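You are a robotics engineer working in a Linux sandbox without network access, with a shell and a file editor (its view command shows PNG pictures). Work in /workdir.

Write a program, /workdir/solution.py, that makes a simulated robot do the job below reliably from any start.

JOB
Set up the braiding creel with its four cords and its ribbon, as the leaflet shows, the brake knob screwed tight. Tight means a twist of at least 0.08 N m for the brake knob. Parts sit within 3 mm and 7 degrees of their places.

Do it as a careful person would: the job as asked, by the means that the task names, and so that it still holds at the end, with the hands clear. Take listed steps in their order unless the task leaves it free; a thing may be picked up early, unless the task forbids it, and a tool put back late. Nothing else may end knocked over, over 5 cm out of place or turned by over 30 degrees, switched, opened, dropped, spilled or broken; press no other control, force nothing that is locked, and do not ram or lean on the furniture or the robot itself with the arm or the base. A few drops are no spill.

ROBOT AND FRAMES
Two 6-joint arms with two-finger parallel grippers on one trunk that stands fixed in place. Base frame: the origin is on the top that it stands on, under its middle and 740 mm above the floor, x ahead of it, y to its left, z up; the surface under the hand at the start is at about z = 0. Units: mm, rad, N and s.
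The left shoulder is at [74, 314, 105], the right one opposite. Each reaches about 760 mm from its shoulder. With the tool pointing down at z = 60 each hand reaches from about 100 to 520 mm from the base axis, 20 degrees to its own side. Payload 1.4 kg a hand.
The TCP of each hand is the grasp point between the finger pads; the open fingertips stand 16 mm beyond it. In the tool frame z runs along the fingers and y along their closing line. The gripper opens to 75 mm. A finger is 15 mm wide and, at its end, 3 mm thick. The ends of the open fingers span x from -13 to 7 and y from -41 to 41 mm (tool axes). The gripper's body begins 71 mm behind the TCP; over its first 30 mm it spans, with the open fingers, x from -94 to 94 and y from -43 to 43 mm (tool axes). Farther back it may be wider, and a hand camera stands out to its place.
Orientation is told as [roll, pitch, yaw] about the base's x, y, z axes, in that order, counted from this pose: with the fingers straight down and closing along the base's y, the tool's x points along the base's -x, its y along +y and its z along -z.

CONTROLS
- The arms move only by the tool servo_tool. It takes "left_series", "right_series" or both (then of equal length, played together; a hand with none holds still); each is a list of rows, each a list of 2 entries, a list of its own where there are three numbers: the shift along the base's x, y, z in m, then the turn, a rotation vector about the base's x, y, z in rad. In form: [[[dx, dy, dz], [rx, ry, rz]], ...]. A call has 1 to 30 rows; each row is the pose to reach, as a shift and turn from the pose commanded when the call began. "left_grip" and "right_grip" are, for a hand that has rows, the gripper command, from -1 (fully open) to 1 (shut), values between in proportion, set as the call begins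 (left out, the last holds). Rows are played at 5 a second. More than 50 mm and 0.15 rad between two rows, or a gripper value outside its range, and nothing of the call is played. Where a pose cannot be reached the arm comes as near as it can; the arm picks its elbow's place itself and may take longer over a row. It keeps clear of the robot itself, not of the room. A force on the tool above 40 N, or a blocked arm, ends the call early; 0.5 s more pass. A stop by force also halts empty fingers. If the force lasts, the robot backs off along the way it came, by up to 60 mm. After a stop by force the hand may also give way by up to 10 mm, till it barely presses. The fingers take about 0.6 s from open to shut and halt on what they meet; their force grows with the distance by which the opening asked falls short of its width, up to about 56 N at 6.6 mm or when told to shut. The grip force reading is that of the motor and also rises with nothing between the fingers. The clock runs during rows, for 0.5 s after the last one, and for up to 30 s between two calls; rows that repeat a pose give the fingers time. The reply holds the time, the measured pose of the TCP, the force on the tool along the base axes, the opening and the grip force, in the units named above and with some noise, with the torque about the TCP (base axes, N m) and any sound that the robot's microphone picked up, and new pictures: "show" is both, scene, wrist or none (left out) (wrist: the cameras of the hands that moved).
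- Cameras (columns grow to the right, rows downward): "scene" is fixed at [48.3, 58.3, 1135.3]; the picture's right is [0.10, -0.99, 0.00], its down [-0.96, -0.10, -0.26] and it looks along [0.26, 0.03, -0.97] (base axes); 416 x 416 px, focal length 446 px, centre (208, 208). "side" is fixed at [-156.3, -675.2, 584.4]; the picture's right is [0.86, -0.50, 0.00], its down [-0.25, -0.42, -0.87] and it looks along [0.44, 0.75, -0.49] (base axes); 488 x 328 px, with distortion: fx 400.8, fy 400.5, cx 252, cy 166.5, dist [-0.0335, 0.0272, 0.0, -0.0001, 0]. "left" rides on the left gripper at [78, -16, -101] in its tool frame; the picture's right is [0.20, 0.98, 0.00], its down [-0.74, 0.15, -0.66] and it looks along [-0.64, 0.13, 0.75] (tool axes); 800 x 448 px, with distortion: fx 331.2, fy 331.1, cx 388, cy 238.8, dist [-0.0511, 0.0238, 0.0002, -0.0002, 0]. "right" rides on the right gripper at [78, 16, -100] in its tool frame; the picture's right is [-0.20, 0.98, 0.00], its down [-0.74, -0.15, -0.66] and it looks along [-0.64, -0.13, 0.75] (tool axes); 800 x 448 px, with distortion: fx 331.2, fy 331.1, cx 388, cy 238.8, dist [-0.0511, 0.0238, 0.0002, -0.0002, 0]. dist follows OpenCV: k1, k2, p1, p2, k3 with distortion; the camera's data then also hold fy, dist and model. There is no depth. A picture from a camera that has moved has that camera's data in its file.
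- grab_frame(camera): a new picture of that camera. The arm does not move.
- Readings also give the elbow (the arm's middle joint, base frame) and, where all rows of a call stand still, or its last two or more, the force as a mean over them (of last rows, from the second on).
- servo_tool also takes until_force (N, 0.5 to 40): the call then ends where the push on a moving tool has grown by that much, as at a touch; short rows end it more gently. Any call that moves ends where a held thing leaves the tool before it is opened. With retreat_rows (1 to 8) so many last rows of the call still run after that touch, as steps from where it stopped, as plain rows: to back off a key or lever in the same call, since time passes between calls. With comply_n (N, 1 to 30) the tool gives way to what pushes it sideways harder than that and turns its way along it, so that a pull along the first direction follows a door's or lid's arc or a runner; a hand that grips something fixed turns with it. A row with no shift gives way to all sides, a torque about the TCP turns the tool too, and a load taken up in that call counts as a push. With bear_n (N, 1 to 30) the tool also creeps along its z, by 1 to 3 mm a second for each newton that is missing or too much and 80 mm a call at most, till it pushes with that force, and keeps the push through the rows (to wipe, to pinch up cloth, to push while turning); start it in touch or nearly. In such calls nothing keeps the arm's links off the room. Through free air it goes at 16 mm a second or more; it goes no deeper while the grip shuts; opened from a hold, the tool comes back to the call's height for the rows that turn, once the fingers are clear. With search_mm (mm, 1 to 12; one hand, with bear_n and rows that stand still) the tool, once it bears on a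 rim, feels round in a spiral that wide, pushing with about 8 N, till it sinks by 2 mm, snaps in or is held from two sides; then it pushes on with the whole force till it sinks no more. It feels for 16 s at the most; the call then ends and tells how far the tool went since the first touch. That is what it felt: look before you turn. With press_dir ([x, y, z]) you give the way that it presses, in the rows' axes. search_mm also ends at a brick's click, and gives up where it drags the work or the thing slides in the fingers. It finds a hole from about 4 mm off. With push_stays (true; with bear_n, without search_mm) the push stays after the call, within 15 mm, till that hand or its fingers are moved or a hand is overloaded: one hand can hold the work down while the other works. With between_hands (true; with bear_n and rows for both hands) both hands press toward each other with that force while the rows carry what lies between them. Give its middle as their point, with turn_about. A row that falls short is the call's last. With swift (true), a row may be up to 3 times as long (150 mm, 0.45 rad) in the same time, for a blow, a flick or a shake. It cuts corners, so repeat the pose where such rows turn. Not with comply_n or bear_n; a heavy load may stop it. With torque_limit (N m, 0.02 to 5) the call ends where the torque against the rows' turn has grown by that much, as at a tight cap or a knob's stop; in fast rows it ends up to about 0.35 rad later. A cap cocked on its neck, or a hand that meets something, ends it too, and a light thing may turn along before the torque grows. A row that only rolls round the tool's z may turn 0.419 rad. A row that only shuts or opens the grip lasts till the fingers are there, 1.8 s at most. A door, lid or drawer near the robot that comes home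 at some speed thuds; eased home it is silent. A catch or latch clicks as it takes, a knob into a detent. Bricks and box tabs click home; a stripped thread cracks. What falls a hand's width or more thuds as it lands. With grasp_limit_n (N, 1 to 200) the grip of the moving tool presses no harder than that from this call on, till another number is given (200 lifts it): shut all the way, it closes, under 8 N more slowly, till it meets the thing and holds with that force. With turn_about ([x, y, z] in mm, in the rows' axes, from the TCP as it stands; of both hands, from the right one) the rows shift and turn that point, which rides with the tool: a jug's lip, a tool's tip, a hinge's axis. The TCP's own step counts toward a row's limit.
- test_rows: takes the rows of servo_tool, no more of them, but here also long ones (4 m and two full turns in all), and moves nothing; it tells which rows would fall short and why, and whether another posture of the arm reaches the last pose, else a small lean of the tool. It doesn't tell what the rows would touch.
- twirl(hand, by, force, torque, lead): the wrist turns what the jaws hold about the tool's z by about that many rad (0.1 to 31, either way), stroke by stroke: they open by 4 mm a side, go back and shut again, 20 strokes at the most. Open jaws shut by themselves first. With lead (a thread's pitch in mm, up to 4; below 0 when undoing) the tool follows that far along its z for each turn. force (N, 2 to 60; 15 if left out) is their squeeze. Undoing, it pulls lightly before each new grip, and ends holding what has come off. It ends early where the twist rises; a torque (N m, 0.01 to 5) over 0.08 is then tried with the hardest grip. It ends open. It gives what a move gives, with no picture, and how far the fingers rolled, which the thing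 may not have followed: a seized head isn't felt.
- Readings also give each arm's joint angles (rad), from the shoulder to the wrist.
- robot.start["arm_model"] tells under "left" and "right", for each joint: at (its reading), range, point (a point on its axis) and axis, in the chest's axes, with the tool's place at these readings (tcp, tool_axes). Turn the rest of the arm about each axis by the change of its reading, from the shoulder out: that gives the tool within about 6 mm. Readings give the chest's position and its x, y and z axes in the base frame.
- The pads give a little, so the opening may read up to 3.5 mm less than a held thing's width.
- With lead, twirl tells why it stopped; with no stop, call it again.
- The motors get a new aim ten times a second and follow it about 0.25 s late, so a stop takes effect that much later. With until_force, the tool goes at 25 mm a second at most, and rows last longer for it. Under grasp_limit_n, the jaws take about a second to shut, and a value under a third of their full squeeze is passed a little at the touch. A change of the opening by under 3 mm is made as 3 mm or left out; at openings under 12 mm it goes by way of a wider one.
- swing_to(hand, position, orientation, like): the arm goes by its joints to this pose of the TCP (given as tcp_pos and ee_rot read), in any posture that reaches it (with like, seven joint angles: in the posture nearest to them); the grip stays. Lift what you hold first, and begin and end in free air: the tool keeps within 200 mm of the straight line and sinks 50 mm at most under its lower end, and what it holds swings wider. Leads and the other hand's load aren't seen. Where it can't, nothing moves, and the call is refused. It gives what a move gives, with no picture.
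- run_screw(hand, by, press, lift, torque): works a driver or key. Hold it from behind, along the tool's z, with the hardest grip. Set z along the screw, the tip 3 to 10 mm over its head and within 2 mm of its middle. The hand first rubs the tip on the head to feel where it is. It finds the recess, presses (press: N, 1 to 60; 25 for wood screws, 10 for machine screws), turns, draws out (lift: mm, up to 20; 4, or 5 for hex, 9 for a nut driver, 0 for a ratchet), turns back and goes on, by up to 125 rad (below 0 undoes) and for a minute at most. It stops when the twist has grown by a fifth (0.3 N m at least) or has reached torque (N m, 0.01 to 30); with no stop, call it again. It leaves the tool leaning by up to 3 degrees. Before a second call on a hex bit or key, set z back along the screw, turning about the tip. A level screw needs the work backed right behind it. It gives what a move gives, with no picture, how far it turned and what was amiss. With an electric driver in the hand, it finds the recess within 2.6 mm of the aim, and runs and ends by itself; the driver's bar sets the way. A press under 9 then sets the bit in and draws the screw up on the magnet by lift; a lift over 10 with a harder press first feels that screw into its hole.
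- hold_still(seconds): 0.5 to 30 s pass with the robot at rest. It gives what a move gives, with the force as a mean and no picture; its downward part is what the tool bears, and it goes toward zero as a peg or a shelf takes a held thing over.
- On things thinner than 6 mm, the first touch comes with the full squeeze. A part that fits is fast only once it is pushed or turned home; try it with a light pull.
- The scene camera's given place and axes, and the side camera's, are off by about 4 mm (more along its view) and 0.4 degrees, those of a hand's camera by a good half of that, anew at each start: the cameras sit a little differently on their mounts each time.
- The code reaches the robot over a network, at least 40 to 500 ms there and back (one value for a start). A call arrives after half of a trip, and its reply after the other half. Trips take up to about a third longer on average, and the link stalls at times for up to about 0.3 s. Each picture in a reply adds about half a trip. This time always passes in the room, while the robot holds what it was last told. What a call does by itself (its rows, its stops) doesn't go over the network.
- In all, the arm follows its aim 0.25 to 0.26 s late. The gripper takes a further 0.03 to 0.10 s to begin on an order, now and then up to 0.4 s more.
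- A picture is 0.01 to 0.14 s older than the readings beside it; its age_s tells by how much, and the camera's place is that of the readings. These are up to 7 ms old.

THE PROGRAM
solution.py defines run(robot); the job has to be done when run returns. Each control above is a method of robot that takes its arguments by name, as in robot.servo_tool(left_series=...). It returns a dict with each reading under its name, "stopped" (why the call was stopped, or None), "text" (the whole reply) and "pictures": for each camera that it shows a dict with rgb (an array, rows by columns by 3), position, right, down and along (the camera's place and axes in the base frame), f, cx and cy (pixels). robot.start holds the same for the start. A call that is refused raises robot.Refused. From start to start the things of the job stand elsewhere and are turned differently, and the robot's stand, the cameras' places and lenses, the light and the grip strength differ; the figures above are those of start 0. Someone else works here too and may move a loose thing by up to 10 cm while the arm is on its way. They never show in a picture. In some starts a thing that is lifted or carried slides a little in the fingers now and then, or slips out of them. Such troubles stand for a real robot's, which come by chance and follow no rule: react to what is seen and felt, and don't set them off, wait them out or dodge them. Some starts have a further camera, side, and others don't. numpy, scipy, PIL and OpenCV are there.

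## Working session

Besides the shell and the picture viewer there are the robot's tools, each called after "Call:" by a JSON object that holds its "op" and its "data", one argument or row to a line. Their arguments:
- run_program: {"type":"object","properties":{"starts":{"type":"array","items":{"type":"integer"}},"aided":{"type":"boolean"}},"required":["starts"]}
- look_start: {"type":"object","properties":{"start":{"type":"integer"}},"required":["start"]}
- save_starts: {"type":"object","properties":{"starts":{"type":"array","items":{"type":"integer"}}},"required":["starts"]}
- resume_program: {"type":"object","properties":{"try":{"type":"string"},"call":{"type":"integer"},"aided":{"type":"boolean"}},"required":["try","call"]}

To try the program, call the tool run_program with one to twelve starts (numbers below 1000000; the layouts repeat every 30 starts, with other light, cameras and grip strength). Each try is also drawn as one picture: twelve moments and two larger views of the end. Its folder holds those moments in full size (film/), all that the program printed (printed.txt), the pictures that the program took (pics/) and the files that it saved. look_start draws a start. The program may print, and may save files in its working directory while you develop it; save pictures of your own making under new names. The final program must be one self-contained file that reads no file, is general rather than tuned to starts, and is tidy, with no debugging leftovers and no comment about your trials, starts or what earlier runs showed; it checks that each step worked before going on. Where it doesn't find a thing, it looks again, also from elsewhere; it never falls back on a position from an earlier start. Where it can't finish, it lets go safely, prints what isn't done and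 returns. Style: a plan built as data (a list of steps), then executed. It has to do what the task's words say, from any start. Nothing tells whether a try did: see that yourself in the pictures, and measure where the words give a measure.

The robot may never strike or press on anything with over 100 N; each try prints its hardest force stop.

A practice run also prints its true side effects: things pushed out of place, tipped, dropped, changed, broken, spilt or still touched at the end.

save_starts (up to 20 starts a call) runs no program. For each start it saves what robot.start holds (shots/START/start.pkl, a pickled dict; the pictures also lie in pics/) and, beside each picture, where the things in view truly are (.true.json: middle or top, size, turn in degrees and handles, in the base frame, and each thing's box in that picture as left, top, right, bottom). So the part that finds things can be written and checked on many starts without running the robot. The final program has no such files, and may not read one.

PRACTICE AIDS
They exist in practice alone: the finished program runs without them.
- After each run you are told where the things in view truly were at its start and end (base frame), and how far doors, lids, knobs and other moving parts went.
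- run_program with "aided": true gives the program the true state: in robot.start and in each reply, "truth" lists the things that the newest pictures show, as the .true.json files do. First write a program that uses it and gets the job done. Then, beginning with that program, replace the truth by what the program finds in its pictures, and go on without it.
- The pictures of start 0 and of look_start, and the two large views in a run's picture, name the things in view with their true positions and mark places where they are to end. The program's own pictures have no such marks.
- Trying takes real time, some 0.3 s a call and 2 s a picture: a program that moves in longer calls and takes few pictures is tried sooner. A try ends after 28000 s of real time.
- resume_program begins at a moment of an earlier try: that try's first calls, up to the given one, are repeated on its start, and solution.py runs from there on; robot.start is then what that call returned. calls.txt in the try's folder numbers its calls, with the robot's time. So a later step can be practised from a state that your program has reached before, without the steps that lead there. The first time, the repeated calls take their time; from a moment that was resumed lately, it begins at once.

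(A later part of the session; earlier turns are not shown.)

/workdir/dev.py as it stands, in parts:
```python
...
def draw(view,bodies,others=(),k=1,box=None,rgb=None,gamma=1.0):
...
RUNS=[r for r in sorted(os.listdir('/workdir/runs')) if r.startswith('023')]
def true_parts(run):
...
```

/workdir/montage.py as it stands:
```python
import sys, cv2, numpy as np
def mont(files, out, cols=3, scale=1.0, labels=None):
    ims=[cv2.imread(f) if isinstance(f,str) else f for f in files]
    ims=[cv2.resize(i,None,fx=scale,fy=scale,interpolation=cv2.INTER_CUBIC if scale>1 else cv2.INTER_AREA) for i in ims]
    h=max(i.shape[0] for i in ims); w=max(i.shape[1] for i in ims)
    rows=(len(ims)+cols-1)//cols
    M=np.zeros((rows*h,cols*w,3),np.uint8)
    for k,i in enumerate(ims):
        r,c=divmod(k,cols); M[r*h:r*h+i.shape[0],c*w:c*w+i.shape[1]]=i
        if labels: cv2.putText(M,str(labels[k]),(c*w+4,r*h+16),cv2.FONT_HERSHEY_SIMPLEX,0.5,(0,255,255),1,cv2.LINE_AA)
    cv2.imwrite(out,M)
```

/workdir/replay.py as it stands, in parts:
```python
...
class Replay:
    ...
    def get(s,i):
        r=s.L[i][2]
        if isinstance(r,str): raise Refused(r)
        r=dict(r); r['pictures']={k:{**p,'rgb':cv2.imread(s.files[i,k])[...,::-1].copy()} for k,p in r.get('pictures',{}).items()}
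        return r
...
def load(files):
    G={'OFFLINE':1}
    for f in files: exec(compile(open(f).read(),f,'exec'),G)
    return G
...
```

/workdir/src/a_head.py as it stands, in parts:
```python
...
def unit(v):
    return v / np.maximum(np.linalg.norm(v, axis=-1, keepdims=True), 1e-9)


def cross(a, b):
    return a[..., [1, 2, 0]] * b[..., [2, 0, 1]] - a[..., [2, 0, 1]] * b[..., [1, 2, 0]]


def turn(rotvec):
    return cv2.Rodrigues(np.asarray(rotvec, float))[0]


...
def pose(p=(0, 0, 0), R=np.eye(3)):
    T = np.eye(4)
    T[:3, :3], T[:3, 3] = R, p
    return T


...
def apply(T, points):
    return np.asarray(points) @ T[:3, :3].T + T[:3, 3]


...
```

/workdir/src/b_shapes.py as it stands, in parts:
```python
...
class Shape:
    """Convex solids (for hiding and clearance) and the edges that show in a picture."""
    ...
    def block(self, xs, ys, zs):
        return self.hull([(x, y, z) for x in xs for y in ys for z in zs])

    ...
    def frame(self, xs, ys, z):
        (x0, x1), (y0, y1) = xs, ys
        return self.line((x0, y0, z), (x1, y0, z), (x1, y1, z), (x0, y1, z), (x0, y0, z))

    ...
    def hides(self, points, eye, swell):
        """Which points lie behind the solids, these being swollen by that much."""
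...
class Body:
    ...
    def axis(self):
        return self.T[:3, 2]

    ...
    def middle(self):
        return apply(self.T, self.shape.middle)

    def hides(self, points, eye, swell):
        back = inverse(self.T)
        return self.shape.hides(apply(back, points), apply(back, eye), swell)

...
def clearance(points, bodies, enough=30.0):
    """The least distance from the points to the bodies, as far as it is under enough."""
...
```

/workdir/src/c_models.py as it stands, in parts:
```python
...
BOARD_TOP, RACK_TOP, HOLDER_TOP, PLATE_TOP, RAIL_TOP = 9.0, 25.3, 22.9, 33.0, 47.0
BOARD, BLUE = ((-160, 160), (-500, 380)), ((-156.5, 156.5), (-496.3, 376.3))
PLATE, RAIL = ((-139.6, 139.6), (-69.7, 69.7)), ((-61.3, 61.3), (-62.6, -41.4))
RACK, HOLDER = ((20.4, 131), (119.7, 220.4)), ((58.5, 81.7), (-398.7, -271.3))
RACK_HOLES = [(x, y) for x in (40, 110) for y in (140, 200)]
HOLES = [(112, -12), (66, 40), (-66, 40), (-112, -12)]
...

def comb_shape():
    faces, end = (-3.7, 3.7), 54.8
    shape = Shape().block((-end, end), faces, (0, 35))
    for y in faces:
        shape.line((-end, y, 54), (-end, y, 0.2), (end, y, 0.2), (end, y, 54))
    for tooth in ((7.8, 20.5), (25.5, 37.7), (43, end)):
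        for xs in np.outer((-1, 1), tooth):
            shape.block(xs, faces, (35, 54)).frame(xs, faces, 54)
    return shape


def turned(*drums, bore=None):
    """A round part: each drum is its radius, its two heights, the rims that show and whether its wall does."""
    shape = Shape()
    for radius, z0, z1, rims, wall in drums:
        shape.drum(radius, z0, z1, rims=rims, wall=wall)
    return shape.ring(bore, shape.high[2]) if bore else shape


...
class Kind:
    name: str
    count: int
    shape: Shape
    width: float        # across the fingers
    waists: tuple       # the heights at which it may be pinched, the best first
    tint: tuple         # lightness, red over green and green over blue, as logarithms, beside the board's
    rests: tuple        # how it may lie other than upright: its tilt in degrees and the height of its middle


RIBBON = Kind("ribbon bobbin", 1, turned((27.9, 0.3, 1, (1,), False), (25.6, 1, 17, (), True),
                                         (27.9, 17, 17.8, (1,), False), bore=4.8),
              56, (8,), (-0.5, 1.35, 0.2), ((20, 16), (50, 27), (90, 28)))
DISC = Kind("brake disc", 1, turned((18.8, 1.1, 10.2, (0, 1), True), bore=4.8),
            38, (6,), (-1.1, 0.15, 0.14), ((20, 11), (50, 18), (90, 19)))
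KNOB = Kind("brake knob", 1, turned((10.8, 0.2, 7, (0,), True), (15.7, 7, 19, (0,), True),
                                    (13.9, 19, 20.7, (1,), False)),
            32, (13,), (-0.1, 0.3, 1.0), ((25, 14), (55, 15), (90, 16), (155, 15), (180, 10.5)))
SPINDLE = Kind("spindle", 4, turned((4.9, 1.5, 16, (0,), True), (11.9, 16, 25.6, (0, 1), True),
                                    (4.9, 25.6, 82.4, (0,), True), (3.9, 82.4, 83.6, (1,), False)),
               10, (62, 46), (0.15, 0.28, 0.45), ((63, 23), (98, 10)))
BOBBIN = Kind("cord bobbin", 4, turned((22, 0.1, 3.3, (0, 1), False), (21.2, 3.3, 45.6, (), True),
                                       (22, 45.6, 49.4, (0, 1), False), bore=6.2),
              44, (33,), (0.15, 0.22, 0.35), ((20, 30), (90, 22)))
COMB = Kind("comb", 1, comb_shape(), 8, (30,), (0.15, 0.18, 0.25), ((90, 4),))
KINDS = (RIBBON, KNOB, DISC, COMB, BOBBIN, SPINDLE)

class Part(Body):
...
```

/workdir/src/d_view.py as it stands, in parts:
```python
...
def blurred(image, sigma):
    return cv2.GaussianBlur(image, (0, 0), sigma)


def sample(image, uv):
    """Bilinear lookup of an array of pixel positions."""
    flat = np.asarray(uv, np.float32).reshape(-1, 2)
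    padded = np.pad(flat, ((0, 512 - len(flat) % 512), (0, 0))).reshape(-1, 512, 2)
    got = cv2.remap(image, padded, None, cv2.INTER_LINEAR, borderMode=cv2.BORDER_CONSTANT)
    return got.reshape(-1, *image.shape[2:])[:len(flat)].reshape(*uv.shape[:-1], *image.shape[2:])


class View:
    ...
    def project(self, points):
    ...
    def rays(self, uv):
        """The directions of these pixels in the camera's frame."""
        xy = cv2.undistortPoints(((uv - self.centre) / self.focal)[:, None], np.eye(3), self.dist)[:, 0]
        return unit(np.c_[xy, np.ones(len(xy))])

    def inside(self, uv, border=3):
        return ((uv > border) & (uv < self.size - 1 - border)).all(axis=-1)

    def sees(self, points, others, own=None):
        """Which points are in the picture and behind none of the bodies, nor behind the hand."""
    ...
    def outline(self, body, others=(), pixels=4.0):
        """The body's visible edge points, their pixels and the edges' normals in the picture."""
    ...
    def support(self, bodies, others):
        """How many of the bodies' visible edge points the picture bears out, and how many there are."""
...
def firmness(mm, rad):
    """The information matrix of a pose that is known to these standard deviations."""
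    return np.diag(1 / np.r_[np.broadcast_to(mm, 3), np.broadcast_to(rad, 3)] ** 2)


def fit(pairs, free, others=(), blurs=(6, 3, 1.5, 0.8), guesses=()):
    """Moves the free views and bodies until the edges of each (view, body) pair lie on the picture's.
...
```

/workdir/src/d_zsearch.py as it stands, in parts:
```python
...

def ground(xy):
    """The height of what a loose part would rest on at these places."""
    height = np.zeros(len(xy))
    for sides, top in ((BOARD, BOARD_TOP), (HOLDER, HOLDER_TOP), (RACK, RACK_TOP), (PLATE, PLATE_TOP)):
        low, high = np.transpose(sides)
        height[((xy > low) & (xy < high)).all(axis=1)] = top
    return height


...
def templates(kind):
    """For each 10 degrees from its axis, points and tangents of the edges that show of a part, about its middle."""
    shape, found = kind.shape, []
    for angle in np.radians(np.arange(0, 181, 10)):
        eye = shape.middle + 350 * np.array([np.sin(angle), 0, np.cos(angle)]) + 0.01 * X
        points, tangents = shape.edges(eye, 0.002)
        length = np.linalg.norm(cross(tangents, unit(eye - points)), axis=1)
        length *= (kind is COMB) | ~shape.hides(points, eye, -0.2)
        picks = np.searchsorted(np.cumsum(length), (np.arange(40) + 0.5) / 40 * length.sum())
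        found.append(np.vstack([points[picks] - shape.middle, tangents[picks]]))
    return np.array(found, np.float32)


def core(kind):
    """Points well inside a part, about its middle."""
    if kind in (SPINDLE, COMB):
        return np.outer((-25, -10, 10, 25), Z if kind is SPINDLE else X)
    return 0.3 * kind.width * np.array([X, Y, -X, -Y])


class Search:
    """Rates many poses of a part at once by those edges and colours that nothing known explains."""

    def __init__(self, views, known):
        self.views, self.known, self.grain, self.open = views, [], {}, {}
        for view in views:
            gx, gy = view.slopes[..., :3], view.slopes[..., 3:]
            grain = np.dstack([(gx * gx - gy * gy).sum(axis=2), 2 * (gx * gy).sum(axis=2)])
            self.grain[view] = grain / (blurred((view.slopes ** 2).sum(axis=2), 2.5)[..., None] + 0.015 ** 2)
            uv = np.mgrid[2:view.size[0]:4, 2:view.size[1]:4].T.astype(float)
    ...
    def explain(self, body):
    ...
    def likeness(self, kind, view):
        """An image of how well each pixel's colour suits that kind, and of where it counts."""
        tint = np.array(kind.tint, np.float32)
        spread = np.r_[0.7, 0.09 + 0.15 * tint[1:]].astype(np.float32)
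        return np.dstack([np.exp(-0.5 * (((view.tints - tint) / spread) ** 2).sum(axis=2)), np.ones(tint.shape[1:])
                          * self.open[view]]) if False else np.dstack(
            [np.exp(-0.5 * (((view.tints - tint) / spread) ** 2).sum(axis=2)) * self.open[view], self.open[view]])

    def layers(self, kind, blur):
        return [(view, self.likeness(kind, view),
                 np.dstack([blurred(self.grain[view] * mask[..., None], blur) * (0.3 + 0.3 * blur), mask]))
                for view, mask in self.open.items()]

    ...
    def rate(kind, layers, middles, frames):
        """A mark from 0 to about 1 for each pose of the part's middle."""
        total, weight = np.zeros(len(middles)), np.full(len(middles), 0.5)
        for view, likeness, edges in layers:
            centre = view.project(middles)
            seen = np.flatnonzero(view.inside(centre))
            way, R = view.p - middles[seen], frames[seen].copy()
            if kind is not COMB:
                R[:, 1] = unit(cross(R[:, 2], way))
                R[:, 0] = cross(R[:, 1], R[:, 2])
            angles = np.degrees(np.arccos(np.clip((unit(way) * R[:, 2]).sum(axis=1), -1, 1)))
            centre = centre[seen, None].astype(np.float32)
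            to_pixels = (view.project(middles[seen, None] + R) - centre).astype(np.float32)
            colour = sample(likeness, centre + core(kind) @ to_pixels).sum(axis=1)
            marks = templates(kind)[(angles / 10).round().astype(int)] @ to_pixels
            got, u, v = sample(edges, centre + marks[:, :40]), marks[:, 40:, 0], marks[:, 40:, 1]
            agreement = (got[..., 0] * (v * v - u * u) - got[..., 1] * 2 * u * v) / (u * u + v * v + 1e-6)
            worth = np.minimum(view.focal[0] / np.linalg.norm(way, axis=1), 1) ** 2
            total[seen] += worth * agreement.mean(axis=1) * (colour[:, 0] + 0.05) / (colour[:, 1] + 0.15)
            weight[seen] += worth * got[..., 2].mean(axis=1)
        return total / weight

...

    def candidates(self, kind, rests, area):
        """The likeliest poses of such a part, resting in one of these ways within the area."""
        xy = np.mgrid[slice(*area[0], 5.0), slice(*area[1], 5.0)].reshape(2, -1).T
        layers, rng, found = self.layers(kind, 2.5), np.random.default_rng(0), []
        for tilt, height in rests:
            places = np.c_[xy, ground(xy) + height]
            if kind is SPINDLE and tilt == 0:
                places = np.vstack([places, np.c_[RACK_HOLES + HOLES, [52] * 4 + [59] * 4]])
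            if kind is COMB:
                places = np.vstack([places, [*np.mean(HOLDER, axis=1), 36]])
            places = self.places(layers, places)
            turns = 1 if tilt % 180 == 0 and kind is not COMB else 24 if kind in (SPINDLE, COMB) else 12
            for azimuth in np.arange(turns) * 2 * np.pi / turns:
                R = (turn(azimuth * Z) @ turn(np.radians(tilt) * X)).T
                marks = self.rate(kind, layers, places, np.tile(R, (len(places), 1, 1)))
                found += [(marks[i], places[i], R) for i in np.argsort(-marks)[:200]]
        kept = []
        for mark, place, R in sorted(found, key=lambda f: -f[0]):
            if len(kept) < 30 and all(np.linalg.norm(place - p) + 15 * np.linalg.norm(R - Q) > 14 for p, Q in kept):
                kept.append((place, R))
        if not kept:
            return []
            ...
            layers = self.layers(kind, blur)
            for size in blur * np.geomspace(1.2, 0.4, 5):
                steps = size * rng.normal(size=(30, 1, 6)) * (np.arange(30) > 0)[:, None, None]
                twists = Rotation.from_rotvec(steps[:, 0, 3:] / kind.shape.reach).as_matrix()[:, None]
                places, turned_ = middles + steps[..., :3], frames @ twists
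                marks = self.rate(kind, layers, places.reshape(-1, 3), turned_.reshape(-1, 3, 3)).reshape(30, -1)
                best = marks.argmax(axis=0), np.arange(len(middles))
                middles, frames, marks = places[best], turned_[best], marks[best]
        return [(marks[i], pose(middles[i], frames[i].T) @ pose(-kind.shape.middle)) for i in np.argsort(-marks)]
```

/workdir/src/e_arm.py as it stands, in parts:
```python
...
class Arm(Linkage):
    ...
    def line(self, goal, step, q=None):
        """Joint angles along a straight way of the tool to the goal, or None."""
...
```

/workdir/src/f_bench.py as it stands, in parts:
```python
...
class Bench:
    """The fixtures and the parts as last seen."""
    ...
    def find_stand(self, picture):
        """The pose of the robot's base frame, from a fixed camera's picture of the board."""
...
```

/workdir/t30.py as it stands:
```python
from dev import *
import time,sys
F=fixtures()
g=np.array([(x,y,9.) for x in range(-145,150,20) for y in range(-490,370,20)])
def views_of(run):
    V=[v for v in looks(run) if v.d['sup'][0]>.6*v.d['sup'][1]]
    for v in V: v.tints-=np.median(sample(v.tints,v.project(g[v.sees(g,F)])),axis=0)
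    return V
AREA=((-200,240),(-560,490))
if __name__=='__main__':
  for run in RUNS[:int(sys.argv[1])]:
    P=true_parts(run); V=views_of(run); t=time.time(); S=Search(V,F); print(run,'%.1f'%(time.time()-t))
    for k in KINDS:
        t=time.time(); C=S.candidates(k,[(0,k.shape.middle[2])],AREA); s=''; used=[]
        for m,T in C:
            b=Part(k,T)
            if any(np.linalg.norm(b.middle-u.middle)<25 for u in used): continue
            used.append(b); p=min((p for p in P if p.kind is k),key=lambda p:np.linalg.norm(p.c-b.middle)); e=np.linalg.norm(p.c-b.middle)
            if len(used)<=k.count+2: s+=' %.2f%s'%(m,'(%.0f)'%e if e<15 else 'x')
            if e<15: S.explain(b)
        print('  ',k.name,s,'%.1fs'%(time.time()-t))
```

View /workdir/v/a.png

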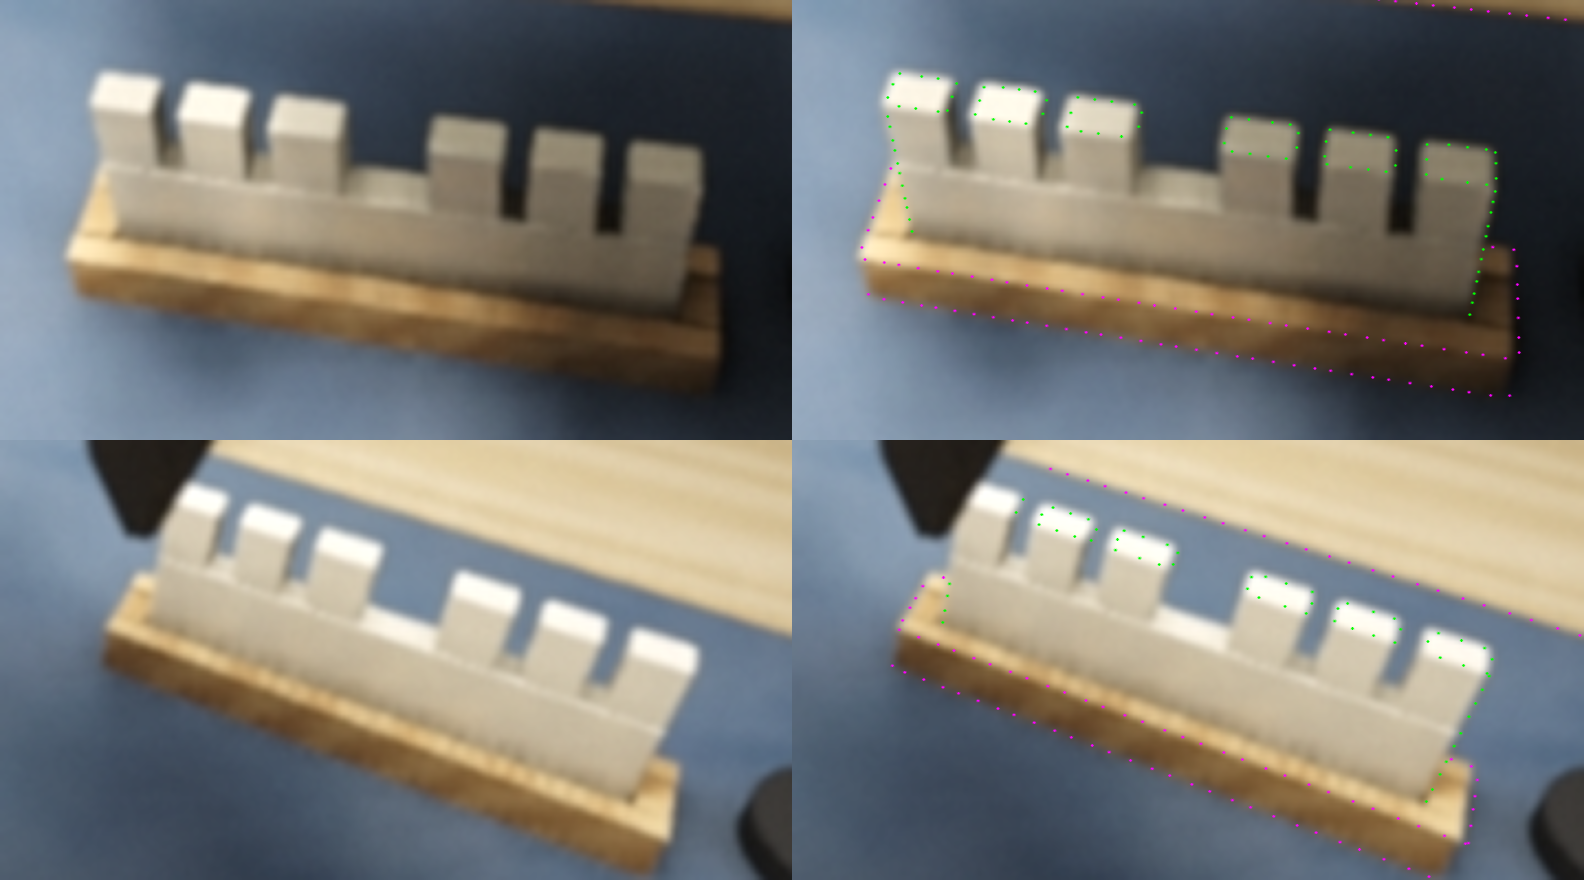

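```bash
cd /workdir; python - <<'E'
s=open('src/c_models.py').read()
a=s.index("def comb_shape"); b=s.index("def turned(")
s=s[:a]+'''def comb_shape():
    faces, end = (-3.8, 3.8), 54.8
    shape = Shape().block((-end, end), faces, (0, 35)).frame((-end, end), faces, 0.2)
    for side, y in product((-1, 1), faces):
        shape.line((side * end, y, 0.2), (side * end, y, 35), (side * end, 0, 35))
    for tooth in ((7.8, 20.5), (25.5, 37.7), (43, end)):
        for xs in np.outer((-1, 1), tooth):
            shape.block(xs, faces, (35, 53.8)).frame(xs, faces, 53.8)
            for x, y in product(xs, faces):
                shape.line((x, y, 35), (x, y, 53.8))
    return shape


'''+s[b:]
s=s.replace("KINDS = (RIBBON, KNOB, DISC, COMB, BOBBIN, SPINDLE)","KINDS = (COMB, RIBBON, KNOB, DISC, BOBBIN, SPINDLE)")
open('src/c_models.py','w').write(s)
s=open('src/d_zsearch.py').read()
s=s.replace("350 * np.array([np.sin(angle), 0, np.cos(angle)]) + 0.01 * X","350 * np.array([0.001, np.sin(angle), np.cos(angle)])")
s=s.replace("length *= (kind is COMB) | ~shape.hides(points, eye, -0.2)","length *= ~shape.hides(points, eye, -0.2)")
s=s.replace('''            if kind is not COMB:
                R[:, 1] = unit(cross(R[:, 2], way))
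                R[:, 0] = cross(R[:, 1], R[:, 2])
''','''            R[:, 0] = unit(cross(way, R[:, 2]) if kind is not COMB else R[:, 0] * (way * R[:, 1]).sum(axis=1)[:, None])
            R[:, 1] = cross(R[:, 2], R[:, 0])
''')
a=s.index("        return np.dstack([np.exp(-0.5"); b=s.index("    def layers(")
s=s[:a]+'''        like = np.exp(-0.5 * (((view.tints - tint) / spread) ** 2).sum(axis=2))
        return np.dstack([like * self.open[view], self.open[view]])

'''+s[b:]
s=s.replace('''            turns = 1 if tilt % 180 == 0 and kind is not COMB else 24 if kind in (SPINDLE, COMB) else 12
            for azimuth in np.arange(turns) * 2 * np.pi / turns:
''','''            step = 15 if kind is COMB else 360 if tilt % 180 == 0 else 15 if kind is SPINDLE else 45
            for azimuth in np.radians(np.arange(0, 180 if kind is COMB else 360, step)):
''')
open('src/d_zsearch.py','w').write(s)
E
cat > t31.py <<'E'
from t30 import *
import replay
def all_views(run):
    V=views_of(run); R=replay.Replay(run); stand,v=Bench().find_stand(R.get(len(R.L)-1)['pictures']['scene'])
    v.tints-=np.median(sample(v.tints,v.project(g[v.sees(g,F)])),axis=0); return V+[v]
if __name__=='__main__':
  for run in RUNS[int(sys.argv[1]):int(sys.argv[2])]:
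    P=true_parts(run); V=all_views(run); S=Search(V,F); print(run)
    for k in KINDS:
        t=time.time(); C=S.candidates(k,[(0,k.shape.middle[2])]+list(k.rests if k is not COMB else []),AREA); s=''; used=[]; t1=time.time()-t
        for m,T in C:
            b=Part(k,T)
            if any(np.linalg.norm(b.middle-u.middle)<25 for u in used) or len(used)>=k.count+2: continue
            used.append(b); fit([(v,b) for v in V],{b:firmness(4,.15)},S.known,(3,2,1.2,.8)); bo,co=sum(v.support([b],S.known) for v in V)
            p=min((p for p in P if p.kind is k),key=lambda p:np.linalg.norm(p.c-b.middle)); e=np.linalg.norm(p.c-b.middle)
            s+=' %.2f/%.2f%s'%(m,bo/(co+30),'(%.0f,%d-%d)'%(e,np.degrees(np.arccos(b.axis[2])),p.t['tilt']) if e<15 else 'x')
            if e<15: S.explain(b)
        print('  ',k.name[:6],s,'%.0f+%.0fs'%(t1,time.time()-t-t1))
E
export OMP_NUM_THREADS=1; (python t31.py 0 3 > v/o1.txt 2>&1 & python t31.py 3 6 > v/o2.txt 2>&1; wait); cat v/o1.txt v/o2.txt
```

```text
023_start37
   comb  0.25/0.38x 0.24/0.68(1,2-0) 0.24/0.28x 3+0s
   ribbon  0.50/0.83(2,1-0) 1+0s
   brake   0.47/0.71(1,6-0) 1+0s
   brake   0.61/0.81(0,0-0) 0.27/0.20x 0.16/0.31x 1+0s
   cord b  0.42/0.75(1,0-0) 0.34/0.78(1,0-0) 0.28/0.65(1,0-0) 0.25/0.76(1,0-0) 0.13/0.21x 4+1s
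   spindl  0.39/0.75(1,0-0) 0.37/0.75(1,95-97) 0.37/0.71(1,0-0) 0.32/0.78(1,0-0) 0.19/0.14x 0.15/0.36x 7+1s
023_start39
   comb  0.32/0.31x 0.31/0.41x 0.30/0.27x 3+0s
   ribbon  0.59/0.88(1,0-0) 1+0s
   brake   0.43/0.77(1,10-0) 1+0s
   brake   0.11/0.46(1,0-0) 0.06/0.31x 0.06/0.24x 1+0s
   cord b  0.34/0.77(0,0-0) 0.32/0.79(1,0-0) 0.32/0.83(1,0-0) 0.29/0.66(1,0-0) 0.21/0.37x 4+1s
   spindl  0.36/0.74(1,0-0) 0.34/0.77(1,0-0) 0.33/0.75(1,0-0) 0.20/0.59(1,61-61) 0.15/0.17x 0.14/0.29x 8+1s
023_start43
   comb  0.28/0.39x 0.28/0.37x 0.25/0.30x 3+0s
   ribbon  0.57/0.77(3,0-0) 1+0s
   brake   0.23/0.46(5,52-0) 1+0s
   brake   0.45/0.69(5,2-0) 1+0s
   cord b  0.39/0.74(1,0-0) 0.38/0.76(1,0-0) 0.36/0.76(2,0-0) 0.15/0.52(2,18-23) 4+0s
   spindl  0.37/0.64(1,0-0) 0.35/0.64(1,0-0) 0.34/0.74(1,0-0) 0.18/0.33x 0.18/0.52(1,103-100) 0.16/0.41x 7+1s
023_start44
   comb  0.30/0.37x 0.27/0.43x 0.25/0.39x 3+0s
   ribbon  0.56/0.83(1,0-0) 1+0s
   brake   0.46/0.77(1,4-0) 1+0s
   brake   0.64/0.83(1,0-0) 0.26/0.17x 1+0s
   cord b  0.31/0.74(1,0-0) 0.29/0.79(0,0-0) 0.28/0.73(2,1-0) 0.27/0.68(2,0-0) 0.21/0.35x 4+0s
   spindl  0.45/0.79(1,0-0) 0.40/0.72(1,97-97) 0.29/0.60(1,0-0) 0.25/0.66(1,0-0) 0.15/0.26x 0.15/0.13x 7+1s
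023_start45
   comb  0.35/0.27x 0.32/0.23x 0.24/0.39x 3+0s
   ribbon  0.51/0.78(3,0-0) 1+0s
   brake   0.19/0.55(2,158-0) 1+0s
   brake   0.49/0.65(3,3-0) 0.19/0.28(13,69-0) 1+0s
   cord b  0.37/0.75(1,0-0) 0.31/0.71(1,0-0) 0.29/0.68(1,0-0) 0.22/0.64(2,3-0) 0.20/0.32x 4+1s
   spindl  0.35/0.56(1,0-0) 0.33/0.61(1,0-0) 0.30/0.59(1,0-0) 0.25/0.62(3,61-62) 0.19/0.28x 0.17/0.39x 8+1s
023_start47
   comb  0.23/0.69(1,2-0) 0.21/0.33x 0.21/0.32x 3+0s
   ribbon  0.58/0.90(1,1-0) 1+0s
   brake   0.29/0.64(1,28-28) 1+0s
   brake   0.54/0.81(1,1-0) 0.27/0.27x 0.17/0.32x 1+0s
   cord b  0.39/0.80(0,0-0) 0.37/0.82(1,0-0) 0.26/0.83(1,0-0) 0.25/0.73(1,0-0) 3+0s
   spindl  0.44/0.79(1,0-0) 0.41/0.75(1,0-0) 0.41/0.66(0,0-0) 0.32/0.63(1,0-0) 0.15/0.39(15,33-0) 0.14/0.19x 7+1s
```

```bash
cd /workdir; git init -q 2>/dev/null; printf 'runs\nshots\nv\npics\nstart0\n*.pkl\n__pycache__\n' > .gitignore; git add -A >/dev/null; git -c user.name=me -c user.email=me@x commit -qm wip
git mv src/d_zsearch.py src/e_search.py; git mv src/h_work.py src/i_work.py; git mv src/g_plan.py src/h_plan.py; git mv src/f_bench.py src/g_bench.py; git mv src/e_arm.py src/f_arm.py
python - <<'E'
s=open('src/e_search.py').read()
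s=s.replace("length *= ~shape.hides(points, eye, -0.2)","length *= ~shape.hides(points, eye, -0.2) & ((kind is not COMB) | (points[:, 2] > 34))")
s=s.replace('''    if kind in (SPINDLE, COMB):
        return np.outer((-25, -10, 10, 25), Z if kind is SPINDLE else X)
''','''    if kind is SPINDLE:
        return np.outer((-25, -10, 10, 25), Z)
    if kind is COMB:
        return np.outer((-49, -14, 14, 49), X) + 10 * Z
''')
s=s.replace('''def candidates(self, kind, rests, area):
        """The likeliest poses of such a part, resting in one of these ways within the area."""''','''def candidates(self, kind, area):
        """The likeliest poses of such a part within the area."""''')
s=s.replace("for tilt, height in rests:","for tilt, height in ((0, kind.shape.middle[2]), *kind.rests):")
s=s.replace('''            if kind is COMB:
                places = np.vstack([places, [*np.mean(HOLDER, axis=1), 36]])
''','')
s=s.replace('''        return [(marks[i], pose(middles[i], frames[i].T) @ pose(-kind.shape.middle)) for i in np.argsort(-marks)]
''','''        return [pose(middles[i], frames[i].T) @ pose(-kind.shape.middle) for i in np.argsort(-marks) if marks[i] > 0.06]

    def credit(self, part):
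        """The share of the part's edges that the views bear out."""
        borne, count = sum(view.support([part], self.known) for view in self.views)
        return borne / (count + 20)

    def settled(self, kind, T):
        """The part near T with its credit: standing flat, unless another pose fits clearly better."""
        free = Part(kind, T)
        fit([(view, free) for view in self.views], {free: firmness(4, 0.15)}, self.known, (3, 2, 1.2, 0.8))
        options = [(self.credit(free) - 0.1, free)]
        for T in standing_poses(free):
            part = Part(kind, T)
            fit([(view, part) for view in self.views], {part: STANDING}, self.known, (3, 2, 1.2, 0.8))
            options.append((self.credit(part) - 0.05 * (part.axis[2] < 0), part))
        part = max(options, key=lambda option: option[0])[1]
        if part.axis[2] < 0 and kind.reversible:
            part.T = flipped(kind, part.T)
        return self.credit(part), part

    def find(self, kind, count, area):
        """Up to that many parts of the kind."""
        tried, options, found = [], [], []
        for T in self.candidates(kind, area):
            if len(options) < count + 5 and all(alike(kind, T, other) > 15 for other in tried):
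                tried.append(T)
                options.append(self.settled(kind, T))
        for _, part in sorted(options, key=lambda option: -option[0]):
            free = clearance(apply(part.T, core(kind) + kind.shape.middle), self.known) > 1
            if len(found) < count and free and self.credit(part) > 0.42:
                found.append(part)
                self.explain(part)
        return found
''')
s=s.replace('''class Search:''','''def flipped(kind, T):
    """The pose with the part's ends exchanged."""
    return T @ pose(2 * kind.shape.middle, turn(np.pi * X))


def alike(kind, T, other):
    """How far apart the ends of a part are at two poses."""
    ends = kind.shape.middle + np.outer((-1, 1), (X if kind is COMB else Z) * kind.shape.high)
    a, b = apply(T, ends), apply(other, ends)
    return min(np.abs(a - b).max(), np.abs(a - b[::-1]).max())


def standing_poses(part):
    """The poses near the part's own in which it stands flat on something."""
    kind, xy = part.kind, part.middle[:2]
    yaw = np.arctan2(part.T[1, 0], part.T[0, 0])
    heights = [z for z in (0, BOARD_TOP, RACK_TOP, PLATE_TOP)
               if z == ground(xy[None])[0] or z == BOARD_TOP and abs(part.p[2] - z) < 4]
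    poses = [pose((*xy, z), turn(yaw * Z)) for z in heights]
    return poses + [flipped(kind, T) for T in poses if kind is KNOB]


class Search:''')
s=s.replace('''def ground(xy):''','''TABLE = ((-230, 240), (-570, 500))
STANDING = firmness((5, 5, 0.2), (0.002, 0.002, 0.05))


def ground(xy):''')
open('src/e_search.py','w').write(s)
s=open('src/c_models.py').read()
s=s.replace("((90, 4),))","())")
s=s.replace('''the height of its middle
''','''the height of its middle

    @property
    def reversible(self):
        return self in (RIBBON, DISC, BOBBIN)
''')
open('src/c_models.py','w').write(s)
E
cat > t32.py <<'E'
from t31 import *
out={}
for run in RUNS[int(sys.argv[1]):int(sys.argv[2])]:
    P=true_parts(run); V=all_views(run); t=time.time(); S=Search(V,F); s=run[9:]; out=[]
    for k in KINDS:
        s+=' | '+k.name.split()[-1][:3]
        for b in S.find(k,k.count,TABLE):
            p=min((p for p in P if p.kind is k),key=lambda p:np.linalg.norm(p.c-b.middle)); e=np.linalg.norm(p.c-b.middle); tl=np.degrees(np.arccos(b.axis[2])); out.append((k.name,b.T))
            s+=' %.2f'%S.credit(b)+('' if e<2.5 and abs(tl-p.t['tilt'])<3 else '(%.0f,%d-%d)'%(e,tl,p.t['tilt']))
    print(s,'n%d %.0fs'%(len(out),time.time()-t)); pickle.dump(out,open(f'v/found_{run}.pkl','wb'))
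E
export OMP_NUM_THREADS=1; (python t32.py 0 5 > v/o1.txt 2>&1 & python t32.py 5 10 > v/o2.txt 2>&1; wait); cat v/o1.txt v/o2.txt
```

```text
Traceback (most recent call last):
  File "/workdir/t32.py", line 7, in <module>
    for b in S.find(k,k.count,TABLE):
             ^^^^^^
AttributeError: 'Search' object has no attribute 'find'
Traceback (most recent call last):
  File "/workdir/t32.py", line 7, in <module>
    for b in S.find(k,k.count,TABLE):
             ^^^^^^
AttributeError: 'Search' object has no attribute 'find'bash: git: command not found
bash: git: command not found
bash: git: command not found
bash: git: command not found
bash: git: command not found
bash: git: command not found
bash: git: command not found
Traceback (most recent call last):
  File "<stdin>", line 1, in <module>
FileNotFoundError: [Errno 2] No such file or directory: 'src/e_search.py'
```

```bash
cd /workdir; rm -f .gitignore; mkdir -p bak; tar czf bak/src_$(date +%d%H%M).tgz src; cd src; rm d_zsearch.py; mv h_work.py i_work.py; mv g_plan.py h_plan.py; mv f_bench.py g_bench.py; mv e_arm.py f_arm.py; cd ..
cat > src/e_search.py <<'E'
# ---------------------------------------------------------------- searching pictures for parts

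TABLE = ((-230, 240), (-570, 500))
STANDING = firmness((5, 5, 0.2), (0.002, 0.002, 0.05))


def ground(xy):
    """The height of what a loose part would rest on at these places."""
    height = np.zeros(len(xy))
    for sides, top in ((BOARD, BOARD_TOP), (RACK, RACK_TOP), (PLATE, PLATE_TOP)):
        low, high = np.transpose(sides)
        height[((xy > low) & (xy < high)).all(axis=1)] = top
    return height


def flipped(kind, T):
    """The pose with the part's ends exchanged."""
    return T @ pose(2 * kind.shape.middle, turn(np.pi * X))


def apart(kind, T, other):
    """How far apart the ends of a part are at two poses."""
    ends = kind.shape.middle + np.outer((-0.5, 0.5), (X if kind is COMB else Z) * (kind.shape.high - kind.shape.low))
    a, b = apply(T, ends), apply(other, ends)
    return min(np.abs(a - b).max(), np.abs(a - b[::-1]).max())


def standing_poses(part):
    """The poses near the part's own in which it stands flat on something."""
    xy, yaw = part.middle[:2], np.arctan2(part.T[1, 0], part.T[0, 0])
    heights = {ground(xy[None])[0]} | {z for z in (0, BOARD_TOP) if abs(part.p[2] - z) < 4}
    poses = [pose((*xy, z), turn(yaw * Z)) for z in heights]
    return poses + [flipped(KNOB, T) for T in poses if part.kind is KNOB]


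@cache
def templates(kind):
    """For each 10 degrees from its axis, points and tangents of the edges that show of a part, about its middle."""
    shape, found = kind.shape, []
    for angle in np.radians(np.arange(0, 181, 10)):
        eye = shape.middle + 350 * np.array([0.001, np.sin(angle), np.cos(angle)])
        points, tangents = shape.edges(eye, 0.002)
        length = np.linalg.norm(cross(tangents, unit(eye - points)), axis=1)
        length *= ~shape.hides(points, eye, -0.2) & ((kind is not COMB) | (points[:, 2] > 34))
        picks = np.searchsorted(np.cumsum(length), (np.arange(40) + 0.5) / 40 * length.sum())
        found.append(np.vstack([points[picks] - shape.middle, tangents[picks]]))
    return np.array(found, np.float32)


def core(kind):
    """Points well inside a part, about its middle."""
    if kind is SPINDLE:
        return np.outer((-25, -10, 10, 25), Z)
    if kind is COMB:
        return np.outer((-49, -14, 14, 49), X) + 10 * Z
    return 0.3 * kind.width * np.array([X, Y, -X, -Y])


class Search:
    """Rates many poses of a part at once by those edges and colours that nothing known explains."""

    def __init__(self, views, known):
        self.views, self.known, self.grain, self.open = views, [], {}, {}
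        for view in views:
            gx, gy = view.slopes[..., :3], view.slopes[..., 3:]
            grain = np.dstack([(gx * gx - gy * gy).sum(axis=2), 2 * (gx * gy).sum(axis=2)])
            self.grain[view] = grain / (blurred((view.slopes ** 2).sum(axis=2), 2.5)[..., None] + 0.015 ** 2)
            uv = np.mgrid[2:view.size[0]:4, 2:view.size[1]:4].T.astype(float)
            clear = view.sees(apply(view.T, 160 * view.rays(uv.reshape(-1, 2))), []).reshape(uv.shape[:2])
            self.open[view] = cv2.resize(clear.astype(np.float32), tuple(view.size))
        for body in known:
            self.explain(body)

    def explain(self, body):
        self.known.append(body)
        for view, mask in self.open.items():
            uv = view.outline(body, self.known, 1.5)[1].round().astype(np.int32)
            for spot in uv.tolist():
                cv2.circle(mask, spot, 2, 0, -1)
            if isinstance(body, Part) and len(uv) > 2:
                cv2.fillConvexPoly(mask, cv2.convexHull(uv), 0)

    def layers(self, kind, blur):
        """For each view an image of how well the colours suit the kind and one of the edges, each with its mask."""
        tint, layers = np.array(kind.tint, np.float32), []
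        spread = np.r_[0.7, 0.09 + 0.15 * tint[1:]].astype(np.float32)
        for view, mask in self.open.items():
            like = np.exp(-0.5 * (((view.tints - tint) / spread) ** 2).sum(axis=2))
            edges = blurred(self.grain[view] * mask[..., None], blur) * (0.3 + 0.3 * blur)
            layers.append((view, np.dstack([like * mask, mask]), np.dstack([edges, mask])))
        return layers

    @staticmethod
    def rate(kind, layers, middles, frames):
        """A mark from 0 to about 1 for each place of the part's middle; a frame's rows are the part's axes."""
        total, weight = np.zeros(len(middles)), np.full(len(middles), 0.5)
        for view, likeness, edges in layers:
            centre = view.project(middles)
            seen = np.flatnonzero(view.inside(centre))
            way, R = view.p - middles[seen], frames[seen]
            R[:, 0] = unit(R[:, 0] * (way * R[:, 1]).sum(axis=1)[:, None] if kind is COMB else cross(way, R[:, 2]))
            R[:, 1] = cross(R[:, 2], R[:, 0])
            angles = np.degrees(np.arccos(np.clip((unit(way) * R[:, 2]).sum(axis=1), -1, 1)))
            centre = centre[seen, None].astype(np.float32)
            to_pixels = (view.project(middles[seen, None] + R) - centre).astype(np.float32)
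            colour = sample(likeness, centre + core(kind) @ to_pixels).sum(axis=1)
            marks = templates(kind)[(angles / 10).round().astype(int)] @ to_pixels
            got, u, v = sample(edges, centre + marks[:, :40]), marks[:, 40:, 0], marks[:, 40:, 1]
            agreement = (got[..., 0] * (v * v - u * u) - got[..., 1] * 2 * u * v) / (u * u + v * v + 1e-6)
            worth = np.minimum(view.focal[0] / np.linalg.norm(way, axis=1), 1) ** 2
            total[seen] += worth * agreement.mean(axis=1) * (colour[:, 0] + 0.05) / (colour[:, 1] + 0.15)
            weight[seen] += worth * got[..., 2].mean(axis=1)
        return total / weight

    def scan(self, kind, area):
        """The best few of a grid of resting poses, as middles and frames."""
        xy = np.mgrid[slice(*area[0], 5.0), slice(*area[1], 5.0)].reshape(2, -1).T
        layers, found, kept = self.layers(kind, 2.5), [], []
        for tilt, height in ((0, kind.shape.middle[2]), *kind.rests):
            places = np.c_[xy, ground(xy) + height]
            if kind is SPINDLE and tilt == 0:
                places = np.vstack([places, np.c_[RACK_HOLES + HOLES, [52] * 4 + [59] * 4]])
            sums = sum(sample(blurred(likeness, 1.5), view.project(places)) for view, likeness, _ in layers)
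            places = places[sums[:, 0] > 0.3 * sums[:, 1] + 0.1]
            step = 15 if kind is COMB else 360 if tilt % 180 == 0 else 15 if kind is SPINDLE else 45
            for azimuth in np.radians(np.arange(0, 180 if kind is COMB else 360, step)):
                R = (turn(azimuth * Z) @ turn(np.radians(tilt) * X)).T
                marks = self.rate(kind, layers, places, np.tile(R, (len(places), 1, 1)))
                found += [(marks[i], places[i], R) for i in np.argsort(-marks)[:200]]
        for _, place, R in sorted(found, key=lambda f: -f[0]):
            if len(kept) < 60 and all(np.linalg.norm(place - p) + 15 * np.linalg.norm(R - Q) > 14 for p, Q in kept):
                kept.append((place, R))
        return kept

    def candidates(self, kind, area):
        """The likeliest poses of such a part within the area, the best first."""
        kept, rng = self.scan(kind, area), np.random.default_rng(0)
        if not kept:
            return []
        middles, frames = map(np.array, zip(*kept))
        for blur in (2.5, 1.2):
            layers = self.layers(kind, blur)
            for size in blur * np.geomspace(1.2, 0.4, 5):
                steps = np.vstack([np.zeros(6), size * rng.normal(size=(29, 6))])
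                places = middles + steps[:, None, :3]
                turns = frames @ Rotation.from_rotvec(steps[:, 3:] / kind.shape.reach).as_matrix()[:, None]
                marks = self.rate(kind, layers, places.reshape(-1, 3), turns.reshape(-1, 3, 3)).reshape(30, -1)
                best = marks.argmax(axis=0), np.arange(len(middles))
                middles, frames, marks = places[best], turns[best], marks[best]
        return [pose(middles[i], frames[i].T) @ pose(-kind.shape.middle) for i in np.argsort(-marks) if marks[i] > 0.06]

    def credit(self, part):
        """The share of the part's edges that the views bear out."""
        borne, count = sum(view.support([part], self.known) for view in self.views)
        return borne / (count + 20)

    def fitted(self, kind, T, firm):
        part = Part(kind, T)
        fit([(view, part) for view in self.views], {part: firm}, self.known, (3, 2, 1.2, 0.8))
        return part

    def settled(self, kind, T):
        """The part near T: standing upright, unless another pose fits clearly better."""
        free = self.fitted(kind, T, firmness(4, 0.15))
        options = [free] + [self.fitted(kind, T, STANDING) for T in standing_poses(free)]
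        part = max(options, key=lambda p: self.credit(p) - 0.08 * (p is free) - 0.05 * (p.axis[2] < 0.9))
        if part.axis[2] < 0 and kind.reversible:
            part.T = flipped(kind, part.T)
        return part

    def find(self, kind, count, area=TABLE):
        """Up to that many parts of the kind."""
        tried, found = [], []
        for T in self.candidates(kind, area):
            if len(tried) < count + 6 and all(apart(kind, T, other) > 15 for other in tried):
                tried.append(T)
        for part in sorted([self.settled(kind, T) for T in tried], key=self.credit, reverse=True):
            free = clearance(apply(part.T, core(kind) + kind.shape.middle), self.known) > 1
            if len(found) < count and free and self.credit(part) > 0.42:
                found.append(part)
                self.explain(part)
        return found


E
python - <<'E'
s=open('src/c_models.py').read()
s=s.replace("((90, 4),))","())")
s=s.replace('''the height of its middle
''','''the height of its middle

    @property
    def reversible(self):
        return self in (RIBBON, DISC, BOBBIN)
''')
open('src/c_models.py','w').write(s)
E
export OMP_NUM_THREADS=1; (python t32.py 0 5 > v/o1.txt 2>&1 & python t32.py 5 10 > v/o2.txt 2>&1; wait); cat v/o1.txt v/o2.txt
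```

```text
37 | com 0.68 | bob 0.88 | kno 0.70 | dis 0.84 | bob 0.79 0.77 0.79 0.66 | spi 0.80 0.77 0.76 0.73 n12 26s
39 | com 0.45(186,10-0) | bob 0.91 | kno 0.80(1,9-0) | dis 0.48 | bob 0.85 0.82 0.81 0.66 | spi 0.79 0.78 0.77 0.58 n12 28s
43 | com 0.60 | bob 0.75 | kno 0.64 | dis 0.72(5,2-0) | bob 0.77 0.76 0.76 0.49 | spi 0.76 0.67 0.65 0.55(1,103-100) n12 24s
44 | com 0.77 | bob 0.88 | kno 0.78 | dis 0.85 | bob 0.81 0.75 0.73 0.67 | spi 0.79 0.74 0.68 0.61 n12 25s
45 | com 0.64 | bob 0.77 | kno 0.65 | dis 0.59(4,0-0) | bob 0.74 0.72 0.67 0.64(3,0-0) | spi 0.64(3,61-62) 0.62 0.62 0.58 n12 28s
47 | com 0.69 | bob 0.91 | kno 0.66 | dis 0.83 | bob 0.84 0.83 0.82 0.76 | spi 0.80 0.76 0.68 0.66 n12 26s
50 | com 0.66 | bob 0.91 | kno 0.70 | dis 0.82 | bob 0.80 0.80 0.76 0.74 | spi 0.77 0.74 0.68 0.50(9,111-97) n12 26s
52 | com 0.64 | bob 0.83 | kno 0.65 | dis 0.69 | bob 0.73 0.70 0.63 0.51 | spi 0.74 0.71 0.66 0.54(5,103-98) n12 26s
54 | com 0.70 | bob 0.90 | kno 0.78 | dis 0.81 | bob 0.80 0.80 0.79 0.62 | spi 0.83 0.73 0.68 0.58(7,116-104) n12 27s
63 | com 0.65 | bob 0.89 | kno 0.78(0,10-0) | dis 0.86 | bob 0.81 0.82 0.77 0.71 | spi 0.74 0.74 0.66 0.58(9,113-97) n12 26s
```

```bash
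cd /workdir; cat > t33.py <<'E'
from t31 import *
ims=[]
for run,name,sel in (('023_start50','spindle',lambda T:T[2,2]<.5),('023_start54','spindle',lambda T:T[2,2]<.5),('023_start63','spindle',lambda T:T[2,2]<.5),('023_start39','brake knob',lambda T:1)):
    V=all_views(run); P=[Part(KN[n],T) for n,T in pickle.load(open(f'v/found_{run}.pkl','rb'))]; b=[p for p in P if p.kind.name==name and sel(p.T)][0]
    for v in sorted(V,key=lambda v:-v.support([b],F+P)[1])[:4]:
        u=v.project(b.middle).astype(int); r=50 if name=='spindle' else 25; im=draw(v,[b],F+P,190/r,(u[0]-r,u[1]-r*.7,u[0]+r,u[1]+r*.7),getattr(v,'raw',None)); ims.append(im[::-1,::-1])
mont(ims,'v/a.png',4)
E
python t33.py
```

```text
(no output)
```

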